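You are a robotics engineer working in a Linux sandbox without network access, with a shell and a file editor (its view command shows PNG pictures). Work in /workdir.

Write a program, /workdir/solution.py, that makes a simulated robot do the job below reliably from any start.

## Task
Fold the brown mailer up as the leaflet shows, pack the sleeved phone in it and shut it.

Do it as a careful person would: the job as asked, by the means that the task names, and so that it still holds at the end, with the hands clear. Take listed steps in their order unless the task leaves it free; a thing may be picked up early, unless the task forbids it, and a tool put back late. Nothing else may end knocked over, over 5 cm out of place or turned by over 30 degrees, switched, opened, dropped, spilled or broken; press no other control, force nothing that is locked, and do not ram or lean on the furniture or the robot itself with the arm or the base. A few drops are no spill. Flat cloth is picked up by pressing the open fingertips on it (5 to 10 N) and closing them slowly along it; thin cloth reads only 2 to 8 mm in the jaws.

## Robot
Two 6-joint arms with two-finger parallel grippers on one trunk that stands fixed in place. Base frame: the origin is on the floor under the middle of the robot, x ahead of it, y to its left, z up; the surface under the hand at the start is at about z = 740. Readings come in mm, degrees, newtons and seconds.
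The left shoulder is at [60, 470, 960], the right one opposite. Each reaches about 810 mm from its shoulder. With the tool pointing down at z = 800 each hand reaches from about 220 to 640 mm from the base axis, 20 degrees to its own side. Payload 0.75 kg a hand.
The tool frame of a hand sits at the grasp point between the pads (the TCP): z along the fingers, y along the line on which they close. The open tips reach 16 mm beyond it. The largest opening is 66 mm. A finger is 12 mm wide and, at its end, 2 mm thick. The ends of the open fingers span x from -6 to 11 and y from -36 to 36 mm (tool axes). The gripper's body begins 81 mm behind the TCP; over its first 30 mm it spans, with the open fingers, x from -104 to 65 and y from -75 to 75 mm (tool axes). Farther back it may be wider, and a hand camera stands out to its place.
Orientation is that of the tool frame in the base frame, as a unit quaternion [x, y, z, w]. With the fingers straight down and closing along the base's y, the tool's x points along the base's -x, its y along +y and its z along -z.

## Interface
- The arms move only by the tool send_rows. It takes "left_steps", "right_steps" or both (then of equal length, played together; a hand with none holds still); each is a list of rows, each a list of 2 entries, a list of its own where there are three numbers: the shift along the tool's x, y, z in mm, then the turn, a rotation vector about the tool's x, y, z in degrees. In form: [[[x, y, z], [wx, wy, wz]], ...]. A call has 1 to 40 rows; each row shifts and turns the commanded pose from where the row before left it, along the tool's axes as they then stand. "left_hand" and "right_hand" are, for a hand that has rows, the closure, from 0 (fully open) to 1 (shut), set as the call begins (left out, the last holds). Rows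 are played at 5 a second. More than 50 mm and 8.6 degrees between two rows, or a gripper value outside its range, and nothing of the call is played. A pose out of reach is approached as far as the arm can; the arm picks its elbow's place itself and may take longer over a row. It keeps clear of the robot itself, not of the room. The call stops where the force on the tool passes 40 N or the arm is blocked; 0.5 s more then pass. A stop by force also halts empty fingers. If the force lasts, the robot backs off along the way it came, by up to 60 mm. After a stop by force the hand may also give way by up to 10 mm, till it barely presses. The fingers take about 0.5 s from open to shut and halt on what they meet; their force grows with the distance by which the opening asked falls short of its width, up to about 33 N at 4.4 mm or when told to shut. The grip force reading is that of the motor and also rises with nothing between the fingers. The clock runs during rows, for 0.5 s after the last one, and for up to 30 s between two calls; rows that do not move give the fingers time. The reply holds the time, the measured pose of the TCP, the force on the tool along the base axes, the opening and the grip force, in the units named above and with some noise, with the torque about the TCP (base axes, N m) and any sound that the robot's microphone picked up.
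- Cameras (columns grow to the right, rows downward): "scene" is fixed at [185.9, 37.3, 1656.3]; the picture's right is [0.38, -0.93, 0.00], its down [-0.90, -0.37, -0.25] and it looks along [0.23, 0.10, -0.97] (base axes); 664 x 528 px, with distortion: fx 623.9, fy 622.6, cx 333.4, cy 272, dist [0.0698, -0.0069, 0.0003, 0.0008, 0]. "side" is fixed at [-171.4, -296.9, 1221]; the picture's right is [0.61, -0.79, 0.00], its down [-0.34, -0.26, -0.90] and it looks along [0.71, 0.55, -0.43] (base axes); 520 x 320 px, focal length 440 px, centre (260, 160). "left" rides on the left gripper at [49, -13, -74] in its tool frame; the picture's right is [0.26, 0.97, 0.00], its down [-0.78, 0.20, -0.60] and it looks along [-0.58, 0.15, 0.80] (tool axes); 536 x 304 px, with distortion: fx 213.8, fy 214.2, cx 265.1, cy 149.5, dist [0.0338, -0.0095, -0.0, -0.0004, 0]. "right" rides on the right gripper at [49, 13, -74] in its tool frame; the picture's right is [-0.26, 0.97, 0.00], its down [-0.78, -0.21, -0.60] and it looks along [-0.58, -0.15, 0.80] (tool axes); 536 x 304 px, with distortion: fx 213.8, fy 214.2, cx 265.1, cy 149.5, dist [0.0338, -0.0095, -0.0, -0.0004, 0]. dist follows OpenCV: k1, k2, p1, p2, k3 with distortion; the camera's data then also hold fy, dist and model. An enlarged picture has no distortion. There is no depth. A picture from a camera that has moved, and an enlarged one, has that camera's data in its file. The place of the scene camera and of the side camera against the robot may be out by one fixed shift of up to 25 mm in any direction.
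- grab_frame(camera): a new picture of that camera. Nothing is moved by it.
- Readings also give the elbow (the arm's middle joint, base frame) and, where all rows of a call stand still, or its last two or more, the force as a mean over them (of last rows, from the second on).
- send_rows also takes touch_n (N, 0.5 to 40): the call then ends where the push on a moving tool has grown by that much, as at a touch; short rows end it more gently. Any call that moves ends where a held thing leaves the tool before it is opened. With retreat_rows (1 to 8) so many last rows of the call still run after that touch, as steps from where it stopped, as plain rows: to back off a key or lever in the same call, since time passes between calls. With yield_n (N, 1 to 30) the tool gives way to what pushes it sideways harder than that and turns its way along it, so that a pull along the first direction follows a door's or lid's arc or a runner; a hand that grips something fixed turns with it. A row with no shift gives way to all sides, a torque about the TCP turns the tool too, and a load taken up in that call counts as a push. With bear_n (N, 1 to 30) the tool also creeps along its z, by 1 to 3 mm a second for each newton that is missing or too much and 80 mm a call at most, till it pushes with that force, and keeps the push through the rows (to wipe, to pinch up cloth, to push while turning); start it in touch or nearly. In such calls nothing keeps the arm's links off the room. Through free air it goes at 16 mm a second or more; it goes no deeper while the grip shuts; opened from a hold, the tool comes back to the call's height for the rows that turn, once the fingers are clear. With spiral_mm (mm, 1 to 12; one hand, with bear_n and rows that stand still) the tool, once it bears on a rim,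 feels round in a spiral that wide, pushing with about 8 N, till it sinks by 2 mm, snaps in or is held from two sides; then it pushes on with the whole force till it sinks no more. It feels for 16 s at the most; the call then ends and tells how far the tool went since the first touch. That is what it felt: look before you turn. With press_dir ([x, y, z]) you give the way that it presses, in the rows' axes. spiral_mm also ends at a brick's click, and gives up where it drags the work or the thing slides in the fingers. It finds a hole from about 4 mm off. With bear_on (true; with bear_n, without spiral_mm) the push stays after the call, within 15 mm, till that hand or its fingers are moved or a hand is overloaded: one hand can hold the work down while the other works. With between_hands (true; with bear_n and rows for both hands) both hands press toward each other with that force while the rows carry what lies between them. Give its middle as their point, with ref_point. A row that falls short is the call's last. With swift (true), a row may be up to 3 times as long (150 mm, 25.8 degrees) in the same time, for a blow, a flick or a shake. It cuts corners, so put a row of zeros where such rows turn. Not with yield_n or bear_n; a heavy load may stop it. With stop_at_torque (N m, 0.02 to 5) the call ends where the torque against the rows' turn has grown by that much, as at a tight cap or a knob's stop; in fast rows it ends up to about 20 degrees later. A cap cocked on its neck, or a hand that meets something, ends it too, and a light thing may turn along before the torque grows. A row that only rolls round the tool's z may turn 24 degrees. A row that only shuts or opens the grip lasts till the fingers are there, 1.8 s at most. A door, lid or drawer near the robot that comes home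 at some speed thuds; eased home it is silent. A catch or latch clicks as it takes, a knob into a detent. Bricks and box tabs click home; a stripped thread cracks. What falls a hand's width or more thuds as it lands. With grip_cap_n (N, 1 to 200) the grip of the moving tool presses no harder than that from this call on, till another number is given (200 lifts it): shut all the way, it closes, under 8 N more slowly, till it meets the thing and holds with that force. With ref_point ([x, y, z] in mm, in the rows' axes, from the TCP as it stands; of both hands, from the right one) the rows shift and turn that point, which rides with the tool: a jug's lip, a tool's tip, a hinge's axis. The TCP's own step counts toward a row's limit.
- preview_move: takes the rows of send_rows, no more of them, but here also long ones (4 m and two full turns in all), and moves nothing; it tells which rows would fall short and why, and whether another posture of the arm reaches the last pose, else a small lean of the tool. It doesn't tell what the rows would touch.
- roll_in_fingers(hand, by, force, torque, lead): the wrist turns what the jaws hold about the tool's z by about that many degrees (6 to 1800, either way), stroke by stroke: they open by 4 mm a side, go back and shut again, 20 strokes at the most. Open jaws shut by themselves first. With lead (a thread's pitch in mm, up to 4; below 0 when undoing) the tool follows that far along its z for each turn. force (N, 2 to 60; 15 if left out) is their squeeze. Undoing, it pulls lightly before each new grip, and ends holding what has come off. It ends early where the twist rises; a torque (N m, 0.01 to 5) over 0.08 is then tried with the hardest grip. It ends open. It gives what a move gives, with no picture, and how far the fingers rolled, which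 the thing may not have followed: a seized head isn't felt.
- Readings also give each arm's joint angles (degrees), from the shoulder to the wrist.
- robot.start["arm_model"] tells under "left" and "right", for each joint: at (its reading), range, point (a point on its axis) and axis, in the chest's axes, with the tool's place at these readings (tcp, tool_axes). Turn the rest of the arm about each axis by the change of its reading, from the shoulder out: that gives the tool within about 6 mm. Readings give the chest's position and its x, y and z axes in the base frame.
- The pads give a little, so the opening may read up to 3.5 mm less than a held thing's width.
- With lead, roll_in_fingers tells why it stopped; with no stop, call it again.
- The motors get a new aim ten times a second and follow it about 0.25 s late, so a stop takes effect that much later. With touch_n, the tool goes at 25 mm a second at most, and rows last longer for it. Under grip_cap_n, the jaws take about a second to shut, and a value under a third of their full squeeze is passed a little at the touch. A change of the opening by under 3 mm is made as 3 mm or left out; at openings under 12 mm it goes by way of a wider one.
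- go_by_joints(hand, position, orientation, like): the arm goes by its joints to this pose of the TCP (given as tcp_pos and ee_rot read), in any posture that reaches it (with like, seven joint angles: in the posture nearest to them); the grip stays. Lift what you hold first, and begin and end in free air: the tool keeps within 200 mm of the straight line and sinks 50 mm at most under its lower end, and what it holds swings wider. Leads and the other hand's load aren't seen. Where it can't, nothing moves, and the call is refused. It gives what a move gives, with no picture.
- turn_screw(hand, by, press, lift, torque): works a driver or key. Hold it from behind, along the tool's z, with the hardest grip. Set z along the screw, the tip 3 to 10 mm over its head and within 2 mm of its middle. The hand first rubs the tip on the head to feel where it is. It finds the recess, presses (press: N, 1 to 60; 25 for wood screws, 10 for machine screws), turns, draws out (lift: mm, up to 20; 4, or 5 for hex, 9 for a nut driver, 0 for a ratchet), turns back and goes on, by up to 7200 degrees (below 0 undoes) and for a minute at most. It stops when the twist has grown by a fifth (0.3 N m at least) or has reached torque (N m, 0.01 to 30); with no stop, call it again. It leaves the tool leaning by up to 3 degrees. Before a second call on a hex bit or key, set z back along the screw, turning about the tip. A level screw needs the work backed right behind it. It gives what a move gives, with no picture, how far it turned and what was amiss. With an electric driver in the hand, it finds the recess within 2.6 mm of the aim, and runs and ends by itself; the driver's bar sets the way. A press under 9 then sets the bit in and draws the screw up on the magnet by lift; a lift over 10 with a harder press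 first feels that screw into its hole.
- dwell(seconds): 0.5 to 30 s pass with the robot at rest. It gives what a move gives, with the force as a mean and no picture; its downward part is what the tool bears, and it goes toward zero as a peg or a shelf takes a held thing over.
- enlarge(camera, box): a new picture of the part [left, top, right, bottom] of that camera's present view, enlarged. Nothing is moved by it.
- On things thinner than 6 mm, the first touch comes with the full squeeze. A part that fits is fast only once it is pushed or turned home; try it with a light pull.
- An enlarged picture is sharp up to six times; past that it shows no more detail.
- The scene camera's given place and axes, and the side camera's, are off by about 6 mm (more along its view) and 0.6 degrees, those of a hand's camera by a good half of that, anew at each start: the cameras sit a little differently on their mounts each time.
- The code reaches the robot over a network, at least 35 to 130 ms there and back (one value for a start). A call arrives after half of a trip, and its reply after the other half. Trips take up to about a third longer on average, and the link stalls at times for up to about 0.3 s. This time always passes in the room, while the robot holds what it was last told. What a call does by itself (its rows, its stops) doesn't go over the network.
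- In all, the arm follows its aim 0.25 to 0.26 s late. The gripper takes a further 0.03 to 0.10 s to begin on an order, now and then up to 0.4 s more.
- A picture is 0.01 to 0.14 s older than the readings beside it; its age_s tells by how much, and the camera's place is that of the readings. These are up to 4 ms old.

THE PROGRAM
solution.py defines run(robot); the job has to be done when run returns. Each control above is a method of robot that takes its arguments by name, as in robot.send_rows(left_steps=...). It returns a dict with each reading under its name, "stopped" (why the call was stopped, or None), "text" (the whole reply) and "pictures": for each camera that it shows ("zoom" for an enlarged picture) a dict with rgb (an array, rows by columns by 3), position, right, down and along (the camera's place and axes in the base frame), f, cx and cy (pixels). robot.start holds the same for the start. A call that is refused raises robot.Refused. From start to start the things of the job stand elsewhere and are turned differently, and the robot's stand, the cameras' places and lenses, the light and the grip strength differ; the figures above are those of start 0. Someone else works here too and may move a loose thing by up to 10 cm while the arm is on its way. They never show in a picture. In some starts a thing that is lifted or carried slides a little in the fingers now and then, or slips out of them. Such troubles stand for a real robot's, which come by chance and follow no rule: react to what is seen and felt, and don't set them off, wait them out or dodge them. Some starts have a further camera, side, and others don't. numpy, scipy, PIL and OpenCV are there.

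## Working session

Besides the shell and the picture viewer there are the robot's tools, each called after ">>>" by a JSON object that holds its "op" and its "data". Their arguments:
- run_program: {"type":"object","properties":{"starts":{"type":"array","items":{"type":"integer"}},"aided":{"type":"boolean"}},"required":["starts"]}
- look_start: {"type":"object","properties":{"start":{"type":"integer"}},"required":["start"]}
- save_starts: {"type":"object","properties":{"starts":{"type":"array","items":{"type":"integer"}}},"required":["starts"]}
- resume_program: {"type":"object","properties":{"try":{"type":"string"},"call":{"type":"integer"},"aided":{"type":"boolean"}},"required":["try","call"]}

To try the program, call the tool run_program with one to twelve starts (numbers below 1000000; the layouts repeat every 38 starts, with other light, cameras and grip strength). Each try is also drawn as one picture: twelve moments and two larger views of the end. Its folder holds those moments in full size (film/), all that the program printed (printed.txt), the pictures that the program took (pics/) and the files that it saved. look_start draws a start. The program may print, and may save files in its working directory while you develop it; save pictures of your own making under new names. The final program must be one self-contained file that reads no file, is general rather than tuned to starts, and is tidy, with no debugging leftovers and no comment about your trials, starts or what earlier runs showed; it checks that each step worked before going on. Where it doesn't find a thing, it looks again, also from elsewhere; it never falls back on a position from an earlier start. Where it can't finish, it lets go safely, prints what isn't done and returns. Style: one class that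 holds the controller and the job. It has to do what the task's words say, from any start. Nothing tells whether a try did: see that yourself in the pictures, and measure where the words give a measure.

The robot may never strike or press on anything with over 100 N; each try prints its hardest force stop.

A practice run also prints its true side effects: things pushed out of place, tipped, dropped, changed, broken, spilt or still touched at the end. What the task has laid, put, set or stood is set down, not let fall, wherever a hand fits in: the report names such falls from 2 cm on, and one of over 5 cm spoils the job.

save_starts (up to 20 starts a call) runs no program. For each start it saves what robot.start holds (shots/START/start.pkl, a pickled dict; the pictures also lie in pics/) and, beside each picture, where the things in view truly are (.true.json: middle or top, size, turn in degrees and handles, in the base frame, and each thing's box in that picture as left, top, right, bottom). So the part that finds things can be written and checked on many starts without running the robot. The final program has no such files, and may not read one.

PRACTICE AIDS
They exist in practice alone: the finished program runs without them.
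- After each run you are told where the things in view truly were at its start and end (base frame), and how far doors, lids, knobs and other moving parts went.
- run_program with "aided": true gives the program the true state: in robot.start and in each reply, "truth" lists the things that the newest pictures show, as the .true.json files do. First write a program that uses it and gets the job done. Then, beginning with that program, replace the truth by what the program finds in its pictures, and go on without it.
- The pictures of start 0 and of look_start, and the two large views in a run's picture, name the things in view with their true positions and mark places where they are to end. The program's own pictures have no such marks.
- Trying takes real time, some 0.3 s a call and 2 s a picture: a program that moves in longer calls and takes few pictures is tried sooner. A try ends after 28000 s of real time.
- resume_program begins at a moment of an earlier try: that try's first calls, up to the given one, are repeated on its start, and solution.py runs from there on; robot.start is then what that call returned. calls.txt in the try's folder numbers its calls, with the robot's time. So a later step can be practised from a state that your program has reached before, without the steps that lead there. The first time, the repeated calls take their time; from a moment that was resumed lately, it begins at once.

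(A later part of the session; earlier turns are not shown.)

```bash
cd /workdir; ls; ls dev; wc -l dev/*.py; cat dev/core.py
```

```text
dev
leaf.png
m0.png
m1.png
m2.png
montage.py
ortho.png
pics
runs
shots
solution.py
start0
v.png
v2.png
D.pkl
__pycache__
arm.py
cal.py
core.py
exp14.py
exp15_survey.py
exp19.py
exp23.py
exp25.py
geom.py
lib.py
model.py
plot.py
pnp.py
t_c.py
t_fk.py
t_fr.py
t_fr2.py
t_fr3.py
t_g.py
t_h.py
t_id.py
t_lay.py
t_out.py
t_v.py
   82 dev/arm.py
   43 dev/cal.py
  128 dev/core.py
   21 dev/exp14.py
   14 dev/exp15_survey.py
   26 dev/exp19.py
   22 dev/exp23.py
   20 dev/exp25.py
   17 dev/geom.py
   86 dev/lib.py
   38 dev/model.py
   15 dev/plot.py
   42 dev/pnp.py
   27 dev/t_c.py
    7 dev/t_fk.py
   19 dev/t_fr.py
    8 dev/t_fr2.py
   21 dev/t_fr3.py
   14 dev/t_g.py
   13 dev/t_h.py
   23 dev/t_id.py
   10 dev/t_lay.py
   18 dev/t_out.py
    8 dev/t_v.py
  722 total
from pnp import *
from arm import G,L1,A1,LIM,jac,KP,tool,TIP,at,slack,unit,aim,sind,cosd
from scipy.optimize import least_squares
XC={'left':T([48.7,-12.85,-73.7],rv([-31.14,-23.96,72.43])),'right':T([48.7,12.85,-73.7],rv([-25.67,-33.37,100.79]))}
class Short(Exception): pass
def iks(h,M):
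    g=G[h]; w=M[:3,3]-199.7*M[:3,2]-[60,470*g,960]; r=math.hypot(w[0],w[1]); d=math.hypot(r,w[2])
    c=(L1*L1+d*d-300**2)/(2*L1*d)
    if c>1: raise Short(f'{h} out of reach {d:.0f}')
    q1=-g*math.degrees(math.atan2(w[1],w[0])); up=math.atan2(w[2],r)+math.acos(c)
    q2=90-math.degrees(up)-A1; q3=90-q2-math.degrees(math.atan2(w[2]-L1*math.sin(up),r-L1*math.cos(up)))
    R=(Rz(-g*q1)@Ry(q2+q3-90)).T@M[:3,:3]@Ry(-90)
    b=math.degrees(math.acos(np.clip(R[0,0],-1,1))); a=math.degrees(math.atan2(R[1,0],-R[2,0])); c=math.degrees(math.atan2(R[0,1],R[0,2]))
    wrap=lambda x:(x+180)%360-180
    return [np.array([q1,q2,q3,wrap(-g*a+k),b*(1 if k==0 else -1),wrap(-g*c+k)]) for k in (0,180)]
def near(h,M,q0): return min(iks(h,M),key=lambda q:abs(q-q0).sum())
def within(q,m=0): return (q>LIM[:,0]+m).all() and (q<LIM[:,1]-m).all()
def closure(w): return 1-w/66
def look_pose(h,target,az,el,roll,dist):
    R=tool(az,el,roll); X=XC[h]
    return T(np.array(target)-dist*R@X[:3,2]-R@X[:3,3],R)
NAMES={'front wall':'front','back wall':'back','lid':'lid','tuck flap':'tuck'}
for a,b in (('left ','L'),('right ','R')):
    NAMES.update({a+k:v+b for k,v in {'outer wall':'outer','wall top':'top','inner wall':'inner','front ear':'fear','back ear':'bear','lid wing':'wing'}.items()})
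def lerp(A,B,mm=20,deg=6,n=1):
    w=vr(B[:3,:3]@A[:3,:3].T); a=app(A,TIP); d=app(B,TIP)-a
    n=max(n,math.ceil(np.linalg.norm(d)/mm),math.ceil(np.linalg.norm(w)/deg))
    return [at(a+d*k/n,rv(w*k/n)@A[:3,:3]) for k in range(1,n+1)]
class Core:
    def __init__(s,robot):
        s.robot=robot; s.r=robot.start; s.cmd={h:meas(s.r,h) for h in SIDES}; s.truth={}; s.note(s.r)
        s.dq={h:np.zeros(6) for h in SIDES}; s.X=dict(XC); s.views=[]
        s.q={h:s.qm(h) for h in SIDES}; s.dir={h:np.zeros(6) for h in SIDES}; s.force={h:np.zeros(3) for h in SIDES}
        s.bias={h:np.zeros(6) for h in SIDES}; s.fpt={h:TIP for h in SIDES}; s.cams=dict(s.r['pictures']); s.log=[]
    def note(s,r):
        for t in r.get('truth',[]): s.truth[t['name']]=t
    def qm(s,h): return near(h,meas(s.r,h),q6(s.r,h))+s.dq[h]
    def want(s,h): return fk(h,s.q[h])
    def true(s,h): return fk(h,s.qm(h))
    def tip(s,h,pt=TIP): return app(s.true(h),pt)
    def solve(s,h,poses):
        q=s.q[h]; out=[]
        for M in poses:
            n=near(h,M,q)
            if not within(n) or abs(n-q).max()>60: raise Short(f'{h} limit {q} {n}')
            out.append(n); q=n
        return out
    def run(s,qs,grip={},force={},**kw):
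        n=max(len(p) for p in qs.values()); C={}
        for h,p in qs.items():
            p=list(p)+[p[-1]]*(n-len(p)); F0=s.force[h]; F1=np.array(force.get(h,F0),float); C[h]=[s.cmd[h]]
            for i,q in enumerate(p):
                s.dir[h]=np.clip(s.dir[h]+(q-s.q[h])/.04,-1,1); s.q[h]=q; F=F0+(F1-F0)*min(1,(i+1)/min(n,3))
                C[h].append(fk(h,q-s.dq[h]-slack(h,q,s.dir[h])-s.bias[h]+jac(h,q,app(fk(h,q),s.fpt[h]))[:3].T@F/1000/KP))
            s.force[h]=F1
        rows={h:[] for h in qs}
        for i in range(n):
            D={h:inv(C[h][i])@C[h][i+1] for h in qs}
            k=max(max(1,math.ceil(np.linalg.norm(d[:3,3])/49),math.ceil(np.linalg.norm(vr(d[:3,:3]))/8.5)) for d in D.values())
            for h,d in D.items():
                w=vr(d[:3,:3])/k
                rows[h]+=[[(rv(w*j).T@d[:3,3]/k).tolist(),w.tolist()] for j in range(k)]
        for i in range(0,len(rows[h]),40):
            s.r=r=s.robot.send_rows(**{h+'_steps':rows[h][i:i+40] for h in qs},**{h+'_hand':closure(w) for h,w in grip.items()},**kw)
            odd={k:v for k,v in r.items() if not k.startswith(('left_','right_','chest','left joints allow','right joints allow')) and k not in('time_s','text','pictures','stopped','truth','stops so far')}
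            if odd: print('!!',odd)
            if r['stopped'] or any('reach' in k for k in odd):
                print('STOPPED',r['stopped'],[r[h+'_ft_force'] for h in SIDES])
                for h in SIDES: s.sync(h)
                raise Short('stopped')
        for h in qs: s.cmd[h]=C[h][-1]
        return r
    def sync(s,h): s.cmd[h]=meas(s.r,h); s.q[h]=s.qm(h); s.force[h]=np.zeros(3)
    def follow(s,paths,grip={},force={},hold=0,**kw):
        return s.run({h:s.solve(h,list(p)+[p[-1]]*hold) for h,p in paths.items()},grip,force,**kw)
    def mv(s,mm=20,deg=6,hold=1,grip={},force={},kw={},**tg):
        return s.follow({h:lerp(s.want(h),M,mm,deg) for h,M in tg.items()},grip,force,hold,**kw)
    def swing(s,grip={},hold=1,**tg):
        qs={}
        for h,M in tg.items():
            q=M if M.ndim==1 else min((q for q in iks(h,M) if within(q)),key=lambda q:abs(q-s.q[h]).sum())
            n=max(1,math.ceil(abs(q-s.q[h]).max()/6)); qs[h]=[s.q[h]+(q-s.q[h])*k/n for k in range(1,n+1)]+[q]*hold
        return s.run(qs,grip)
    def rest(s,h,n=3,grip=None,force=None,**kw):
        return s.run({h:[s.q[h]]*n},{} if grip is None else {h:grip},{} if force is None else {h:force},**kw)
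    def fix(s,pic,h):
        if h not in SIDES: return pic
        q=near(h,cam_T(pic)@inv(XC[h]),q6(s.r,h)); return dict(with_T(pic,fk(h,q+s.dq[h])@s.X[h]),q=q)
    def shot(s,h):
        r=s.robot.grab_frame(camera=h); s.note(r); return s.fix(r['pictures'][h],h)
    def zoom(s,h,box):
        r=s.robot.enlarge(camera=h,box=[int(b) for b in box]); s.note(r); return r['pictures']['zoom']
    def zoom_at(s,P,mm,cam='scene'):
        pic=s.cams[cam]; H,W=pic['rgb'].shape[:2]; u,v=project(pic,P)[0]; h=mm/2*pic['f']/((np.array(P)-pic['position'])@pic['along']); w=h*W/H
        return s.zoom(cam,[max(0,u-w),max(0,v-h),min(W,u+w),min(H,v+h)])
    def ang(s,*cams):
        s.truth={}
        for c in cams: s.shot(c)
        return {NAMES[k[13:]]:t['now'] for k,t in s.truth.items() if k[13:] in NAMES and abs(t['now'])>.25}
    def box(s):
        m=s.truth['brown mailer']; return T([*m['centre'][:2],740],Rz(m['yaw']))
    def view(s,h,M):
        pic=s.shot(h); C,n,res=pnp(pic,M)
        if n>50: s.views.append((h,pic['q'],inv(M)@C))
        return n,round(res,2)
    def adjust(s,M,prior=(30,30,5)):
        def f(x):
            r=[]; Mb=M@T([x[24],x[25],0],Rz(x[26]))
            for h,q,C in s.views:
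                y=x[:12] if h=='left' else x[12:24]
                Cm=fk(h,q+y[:6])@XC[h]@T(y[6:9],rv(y[9:])); Ct=Mb@C
                r+=list(app(Ct,[0,0,110])-app(Cm,[0,0,110]))+list(vr(Ct[:3,:3]@Cm[:3,:3].T)*2)
            return np.r_[r,.4*x/np.array(([.5,.7,.7,2,2,2]+[2.5]*3+[.3]*3)*2+list(prior))]
        o=least_squares(f,np.zeros(27)); x=o.x; print('cal',o.fun[:-27].std().round(2),np.round(x,2).tolist())
        for h,y in (('left',x[:12]),('right',x[12:24])):
            s.q[h]=s.q[h]+y[:6]-s.dq[h]; s.dq[h]=y[:6]; s.X[h]=XC[h]@T(y[6:9],rv(y[9:]))
        return M@T([x[24],x[25],0],Rz(x[26]))
    def dump(s,name='state',**k):
        pickle.dump((dict((a,v) for a,v in s.__dict__.items() if a not in('robot','log','r')),k),open(name+'.pkl','wb')); print('dump',name,'at',s.r['time_s'])
    def load(s,run,name='state'):
        import glob
        d,k=pickle.load(open(glob.glob(f'/workdir/runs/{run}*/{name}.pkl')[0],'rb')); s.__dict__.update(d); return k
def fing(g,w=66,x=3.5): return np.array([x,g*w/2,16.])
def jump(s,h,M):
    q=M if M.ndim==1 else min((q for q in iks(h,M) if within(q)),key=lambda q:abs(q-s.q[h]).sum()); C=fk(h,q-s.dq[h])
    s.r=s.robot.go_by_joints(hand=h,position=C[:3,3].tolist(),orientation=Rot.from_matrix(C[:3,:3]).as_quat().tolist(),like=np.insert(q-s.dq[h],2,0).tolist())
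    s.cmd[h]=C; s.q[h]=q; s.dir[h][:]=0; s.force[h]=np.zeros(3)
Core.jump=jump
```

```bash
cd /workdir; cat dev/lib.py dev/arm.py dev/model.py; cat solution.py
```

```text
import numpy as np, cv2, pickle, math
from scipy.spatial.transform import Rotation as Rot
np.set_printoptions(precision=1,suppress=True,linewidth=200)
SIDES=('left','right')
def rv(v): return Rot.from_rotvec(np.radians(v)).as_matrix()
def vr(R): return np.degrees(Rot.from_matrix(R).as_rotvec())
def Rz(a): return rv([0,0,a])
def Ry(a): return rv([0,a,0])
def Rx(a): return rv([a,0,0])
DOWN=np.diag([-1.,1,-1])
def T(p,R=np.eye(3)):
    M=np.eye(4); M[:3,:3]=R; M[:3,3]=p; return M
inv=np.linalg.inv
def meas(r,s): return T(r[s+'_tcp_pos'],Rot.from_quat(r[s+'_ee_rot']).as_matrix())
def fk(s,q,frames=False):
    g=1 if s=='left' else -1
    M=T([60,470*g,960],Rz(-g*q[0])); F=[M]
    M=M@T([0,0,0],Ry(q[1])); F.append(M)
    M=M@T([59.55,0,300],Ry(q[2]-90)); F.append(M)
    M=M@T([200,0,0],Rx(-g*q[3])); F.append(M)
    M=M@T([100,0,0],Ry(q[4])); F.append(M)
    M=M@T([100,0,0],Rx(-g*q[5])); F.append(M)
    M=M@T([99.7,0,0],Ry(90)); F.append(M)
    return F if frames else M
def q6(r,s): return np.delete(np.array(r[s+'_joint angles']),2)
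def ik(s,M,q0):
    q=np.array(q0,float)
    for i in range(30):
        A=fk(s,q); e=np.r_[M[:3,3]-A[:3,3],vr(M[:3,:3]@A[:3,:3].T)*3]
        if abs(e).max()<1e-3: break
        J=np.zeros((6,6))
        for j in range(6):
            d=q.copy(); d[j]+=.01; B=fk(s,d)
            J[:,j]=np.r_[B[:3,3]-A[:3,3],vr(B[:3,:3]@A[:3,:3].T)*3]/.01
        dq=np.linalg.solve(J.T@J+1e-3*np.eye(6),J.T@e); q+=dq*min(1,20/abs(dq).max())
    return q
def project(pic,P):
    P=np.atleast_2d(P)-pic['position']
    z=P@pic['along']; x=P@pic['right']/z; y=P@pic['down']/z
    if 'dist' in pic:
        k1,k2,p1,p2,k3=pic['dist']; r2=x*x+y*y; k=1+r2*(k1+r2*(k2+r2*k3))
        x,y=x*k+2*p1*x*y+p2*(r2+2*x*x),y*k+p1*(r2+2*y*y)+2*p2*x*y
    return np.stack([pic['cx']+pic['f']*x,pic['cy']+pic.get('fy',pic['f'])*y],-1)
def ortho(pic,M,xr,yr,res=1.,z=0):
    xs=np.arange(xr[0],xr[1],res); ys=np.arange(yr[1],yr[0],-res)
    X,Y=np.meshgrid(xs,ys); P=np.stack([X,Y,X*0+z],-1).reshape(-1,3)@M[:3,:3].T+M[:3,3]
    uv=project(pic,P).reshape(*X.shape,2).astype(np.float32)-.5
    return cv2.remap(pic['rgb'],uv[...,0],uv[...,1],cv2.INTER_LINEAR)
class Bot:
    def __init__(s,robot):
        s.robot=robot; s.r=robot.start; s.cmd={h:meas(s.r,h) for h in SIDES}; s.log=[]; s.grip={h:0 for h in SIDES}; s.truth={}
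        s.note(robot.start)
    def note(s,r):
        for t in r.get('truth',[]): s.truth[t['name']]=t
    def pose(s,h): return meas(s.r,h)
    def joints(s,h,M):
        s.r=s.robot.go_by_joints(hand=h,position=M[:3,3].tolist(),orientation=Rot.from_matrix(M[:3,:3]).as_quat().tolist()); s.cmd[h]=M.copy(); s.rec()
    def rec(s,**k): s.log.append(dict(cmd={h:s.cmd[h].copy() for h in SIDES},r={a:b for a,b in s.r.items() if a not in('pictures','text')},**k))
    def play(s,paths,grip={},**kw):
        n=max(len(p) for p in paths.values())
        for i in range(0,n,40):
            a={}
            for h,p in paths.items():
                p=list(p)+[p[-1]]*(n-len(p)); rows=[]
                for M in p[i:i+40]:
                    D=inv(s.cmd[h])@M; rows.append([D[:3,3].tolist(),vr(D[:3,:3]).tolist()]); s.cmd[h]=M
                a[h+'_steps']=rows
                if h in grip: a[h+'_hand']=grip[h]
            s.r=s.robot.send_rows(**a,**kw); s.rec()
            if s.r['stopped']: print('STOPPED',s.r['stopped']); break
        return s.r
    def line(s,A,B,mm=30,deg=7,n=1):
        w=vr(B[:3,:3]@A[:3,:3].T); d=B[:3,3]-A[:3,3]
        n=max(n,math.ceil(np.linalg.norm(d)/mm),math.ceil(np.linalg.norm(w)/deg))
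        return [T(A[:3,3]+d*k/n,rv(w*k/n)@A[:3,:3]) for k in range(1,n+1)]
    def go(s,mm=30,deg=7,hold=0,grip={},**tg):
        return s.play({h:s.line(s.cmd[h],M,mm,deg)+[M]*hold for h,M in tg.items()},grip)
    def frame(s,cam):
        r=s.robot.grab_frame(camera=cam); s.note(r); return r['pictures'][cam]
    def zoom(s,cam,box):
        r=s.robot.enlarge(camera=cam,box=[int(b) for b in box]); s.note(r); return r['pictures']['zoom']
    def zoom_at(s,P,mm,cam='scene'):
        pic=s.robot.start['pictures'][cam] if not hasattr(s,'cams') else s.cams[cam]
        H,W=pic['rgb'].shape[:2]; u,v=project(pic,P)[0]; h=mm/2*pic['f']/((np.array(P)-pic['position'])@pic['along']); w=h*W/H
        return s.zoom(cam,[max(0,u-w),max(0,v-h),min(W,u+w),min(H,v+h)])
    def save(s,name='log.pkl'): pickle.dump(s.log,open(name,'wb'))
from model import *
G={'left':1,'right':-1}
L1=math.hypot(59.55,300); A1=math.degrees(math.atan2(59.55,300))
LIM=np.array([[-175,175],[-104,70],[2,178],[-175,175],[-105,126],[-175,175]])
def aik(h,M,q0):
    g=G[h]; w=M[:3,3]-199.7*M[:3,2]-[60,470*g,960]; r=math.hypot(w[0],w[1]); d=math.hypot(r,w[2])
    c=(L1*L1+d*d-300**2)/(2*L1*d)
    if c>1: raise ValueError(f'{h} out of reach {d:.0f}')
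    q1=-g*math.degrees(math.atan2(w[1],w[0])); up=math.atan2(w[2],r)+math.acos(c)
    q2=90-math.degrees(up)-A1; q3=90-q2-math.degrees(math.atan2(w[2]-L1*math.sin(up),r-L1*math.cos(up)))
    R=(Rz(-g*q1)@Ry(q2+q3-90)).T@M[:3,:3]@Ry(-90)
    b=math.degrees(math.acos(np.clip(R[0,0],-1,1))); a=math.degrees(math.atan2(R[1,0],-R[2,0])); c=math.degrees(math.atan2(R[0,1],R[0,2]))
    wrap=lambda x,x0:x0+(x-x0+180)%360-180
    S=[np.array([q1,q2,q3,wrap(-g*a+k,q0[3]),b*(1 if k==0 else -1),wrap(-g*c+k,q0[5])]) for k in (0,180)]
    return min(S,key=lambda q:abs(q-q0).sum())
def jac(h,q,p=None):
    F=fk(h,q,True); g=G[h]; p=F[-1][:3,3] if p is None else p
    ax=[-g*F[0][:3,2],F[1][:3,1],F[2][:3,1],-g*F[3][:3,0],F[4][:3,1],-g*F[5][:3,0]]
    return np.array([np.r_[np.cross(a,p-f[:3,3]),a] for a,f in zip(ax,F)]).T
KP=np.radians([150,265,240,70,82,50])
def tool(az,el,roll=0):
    """fingers point along azimuth az, el below level; roll 0: jaws level, big camera up"""
    return Rz(az)@Ry(el-90)@DOWN@Rz(roll)
TIP=np.array([3.5,0,16.])
def at(p,R,pt=TIP): return T(np.array(p,float)-R@pt,R)
def slack(h,q,s):
    F=fk(h,q,True); r2,r4=[math.hypot(*(F[i][:2,3]-F[0][:2,3]))/1000 for i in (2,4)]
    return np.array([0,.21+.25*r2+2.3*r4,.21+.37*(r4-r2),0,.02,0])-s*np.array([.15,.61+1.84*r2+.2*r4,.41,.14,.17,.17])
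class Bot2(Bot):
    def __init__(s,robot):
        super().__init__(robot); s.q={h:aik(h,s.cmd[h],q6(s.r,h)) for h in SIDES}; s.dir={h:np.zeros(6) for h in SIDES}; s.bias={h:np.zeros(6) for h in SIDES}
        s.force={h:np.zeros(3) for h in SIDES}; s.off={h:np.zeros(3) for h in SIDES}
    def want(s,h): M=fk(h,s.q[h]); M[:3,3]+=s.off[h]; return M
    def true(s,h): M=s.pose(h); M[:3,3]+=s.off[h]; return M
    def tip(s,h,pt=TIP): return app(s.true(h),pt)
    def qm(s,h): return aik(h,s.pose(h),q6(s.r,h))
    def jump(s,h,M,like=None):
        M=M.copy(); M[:3,3]-=s.off[h]; k={} if like is None else dict(like=np.insert(like,2,0).tolist())
        s.r=s.robot.go_by_joints(hand=h,position=M[:3,3].tolist(),orientation=Rot.from_matrix(M[:3,:3]).as_quat().tolist(),**k); s.cmd[h]=M.copy(); s.rec()
        s.q[h]=aik(h,M,q6(s.r,h)); s.dir[h][:]=0
    def follow(s,paths,grip={},force={},**kw):
        out={}
        for h,path in paths.items():
            out[h]=[]; F0=s.force[h]; F1=np.array(force.get(h,F0),float); last=s.cmd[h]
            for i,M in enumerate(path):
                M=M.copy(); M[:3,3]-=s.off[h]; q=aik(h,M,s.q[h])
                if (q<LIM[:,0]).any() or (q>LIM[:,1]).any(): print('LIMIT',h,q)
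                s.dir[h]=np.clip(s.dir[h]+(q-s.q[h])/.04,-1,1); s.q[h]=q
                F=F0+(F1-F0)*min(1,(i+1)/max(1,min(len(path),3)))
                C=fk(h,q-slack(h,q,s.dir[h])-s.bias[h]+jac(h,q,app(M,TIP))[:3].T@F/1000/KP)
                out[h]+=s.line(last,C,49,8.5); last=C
            s.force[h]=F1
        r=s.play(out,grip,**kw); s.log[-1].update(q={h:s.q[h].copy() for h in SIDES},dir={h:s.dir[h].copy() for h in SIDES},F=dict(s.force))
        if r['stopped']:
            for h in SIDES:
                print('   after stop',h,meas(r,h)[:3,3]-s.cmd[h][:3,3],r[h+'_ft_force'])
                if h in paths: s.sync(h)
        for k in r:
            if 'reach' in k or 'sound' in k or 'heard' in k: print('!!',k,r[k])
        return r
    def sync(s,h):
        s.cmd[h]=s.pose(h); s.q[h]=s.qm(h); s.force[h]=np.zeros(3)
    def mv(s,mm=20,deg=6,hold=1,grip={},force={},**tg):
        return s.follow({h:s.line(s.want(h),M,mm,deg)+[M]*hold for h,M in tg.items()},grip,force)
    def rest(s,h,n=3,grip=None,force=None):
        return s.follow({h:[s.want(h)]*n},{} if grip is None else {h:grip},{} if force is None else {h:force})
    def angles(s,cam='scene'):
        s.truth={}; pic=s.frame(cam); return pic,s.ang()
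    def ang(s):
        N={'front wall':'front','back wall':'back','lid':'lid','tuck flap':'tuck'}
        for a,b in (('left ','L'),('right ','R')):
            N.update({a+k:v+b for k,v in {'outer wall':'outer','wall top':'top','inner wall':'inner','front ear':'fear','back ear':'bear','lid wing':'wing'}.items()})
        return {N[k[13:]]:t['now'] for k,t in s.truth.items() if k[13:] in N}
    def box(s):
        m=s.truth['brown mailer']; return T([*m['centre'][:2],740],Rz(m['yaw']))
def unit(v): v=np.array(v,float); return v/np.linalg.norm(v)
def aim(z,x=None,y=None):
    z=unit(z)
    if y is not None: y=unit(np.array(y)-z*np.dot(y,z)); x=np.cross(y,z)
    else: x=unit(np.array(x)-z*np.dot(x,z)); y=np.cross(z,x)
    return np.c_[x,y,z]
sind=lambda a:math.sin(math.radians(a)); cosd=lambda a:math.cos(math.radians(a))
from lib import *
def mir(h): return h+[(-x,y) for x,y in h[::-1]]
EAR=[(90,56.4),(135.5,56.6),(139.2,60.6),(139.2,81),(114.3,95.2),(90,96.8)]
# name: parent, pivot, axis, outline
PANELS={'base':(None,None,None,mir([(93.2,-54),(93.2,54)])),
 'front':('base',(0,-54),(-1,0),mir([(0,-88.3),(5.4,-89.7),(9.4,-93.6),(10.8,-99),(90,-99),(90,-54)])[:-1]),
 'back':('base',(0,54),(1,0),mir([(90,54),(90,99)])),
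 'lid':('back',(0,99),(1,0),mir([(82,99),(82,203.5)])),
 'tuck':('lid',(0,203.5),(1,0),mir([(77.2,203.5),(77.2,220.5),(75.5,229),(70.8,236),(63.6,240.8),(55.2,242.5)]))}
for n,g in (('R',1),('L',-1)):
    f=lambda P,k=1:[(g*x,k*y) for x,y in P][::g*k]
    PANELS['outer'+n]=('base',(g*93.2,0),(0,-g),f([(93.2,-54),(98.5,-55.3),(138.2,-55.3),(138.2,55.3),(98.5,55.3),(93.2,54)]))
    PANELS['top'+n]=('outer'+n,(g*138.2,0),(0,-g),f([(138.2,-51.2),(145.1,-51.2),(145.1,51.2),(138.2,51.2)]))
    PANELS['inner'+n]=('top'+n,(g*145.1,0),(0,-g),f([(145.1,-51.2),(187.3,-48.3),(187.3,-38.5),(190.1,-36.7),(190.1,-19.5),(187.3,-17.7),(187.3,17.7),(190.1,19.5),(190.1,36.7),(187.3,38.5),(187.3,48.3),(145.1,51.2)]))
    PANELS['fear'+n]=('front',(g*90,0),(0,-g),f(EAR,-1))
    PANELS['bear'+n]=('back',(g*90,0),(0,-g),f(EAR))
    PANELS['wing'+n]=('lid',(g*82,0),(0,-g),f([(82,101.3),(87.7,102.4),(93.7,106),(99.6,112.3),(105.6,121),(111.5,132.3),(117.5,145.8),(117.5,184.5),(82,196.8)]))
MID=1.4
def frames(M,ang):
    F={'base':M}
    for n,(par,pv,ax,_) in PANELS.items():
        if par:
            R=rv(np.array([*ax,0.])*ang.get(n,0)); c=np.array([*pv,MID]); F[n]=F[par]@T(c-R@c,R)
    return F
def app(M,P): return np.asarray(P,float)@M[:3,:3].T+M[:3,3]
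def draw(pic,M,ang={},z=2.8,k=1):
    im=cv2.resize(pic['rgb'][...,::-1],None,fx=k,fy=k,interpolation=cv2.INTER_CUBIC).copy(); F=frames(M,ang)
    for n,(_,_,_,o) in PANELS.items():
        P=app(F[n],np.c_[o,[z]*len(o)])
        if ((P-pic['position'])@pic['along']).min()<10: continue
        uv=project(pic,P)*k-.5
        cv2.polylines(im,[np.round(np.clip(uv,-3000,3000)*16).astype(np.int32)],True,(0,0,255),1,cv2.LINE_AA,4)
    return im
def tile(ims,n):
    h=max(i.shape[0] for i in ims); w=max(i.shape[1] for i in ims)
    ims=[cv2.copyMakeBorder(i,0,h-i.shape[0],0,w-i.shape[1],0) for i in ims]
    while len(ims)%n: ims.append(ims[0]*0)
    return np.vstack([np.hstack(ims[i:i+n]) for i in range(0,len(ims),n)])
import sys; sys.path.insert(0,'/workdir/dev')
from core import *
def run(robot):
    b=Core(robot); k=b.load('025'); M=T([375,23,740],Rz(-91)); P=lambda x,y,z:app(M,[x,y,z]); D=lambda *v:M[:3,:3]@np.array(v,float); Mi=inv(M); h='left'
    z=np.array([cosd(55)*.707,cosd(55)*.707,-sind(55)]); R=aim(D(*z),x=D(-1,1,0)); f=fing(-1,66,-2); X=-20; b.fpt[h]=f
    print(Mi[:3,:3]@R[:,1],iks(h,at(P(X,-100,0),R,f))[0])
    def rep(t,cams=(h,)):
        a=b.ang(*cams); m=b.truth.get('brown mailer',{})
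        print(t,app(Mi,b.tip(h,f)),b.r['left_ft_force']@M[:3,:3],a.get('front'),m.get('centre'),m.get('yaw'),m.get('tilt'))
        return a.get('front',0)
    L=lambda y,z:at(P(X,y,z),R,f); Rr=aim(D(-.75,-.1,-.65),x=D(0,-1,0))
    b.mv(left=T([0,0,40])@b.want(h)); b.swing(left=L(-112,40))
    b.swing(right=at(P(0,-15,40),Rr),grip={'right':0}); b.mv(right=at(P(0,-15,6),Rr),left=L(-112,6),mm=8); b.rest('right',4,force=[0,0,-22])
    b.mv(left=L(-108,1.8),mm=2); rep('down'); b.mv(left=L(-93,2),mm=2); rep('under')
    arc=lambda t,r,o=1.4:(-54-r*cosd(t)-o*sind(t),1.4+r*sind(t)-o*cosd(t))
    prev=5
    for top in (30,60,90,110,130,150):
        path=lambda t:L(*arc(t,37,1.4+max(0,60-t)*.05)); F=lambda t:D(0,sind(t),cosd(t))*6
        b.follow({h:[path(t) for t in np.arange(prev,top+1,5)]},hold=2,force={h:F(top)}); rep(top)
        prev=top//3
        b.follow({h:[path(t) for t in np.arange(top,prev-5,-5)]},hold=2,force={h:[0,0,0]}); rep('  back')
        if top==110: robot.dwell(seconds=20); rep('  later')
```

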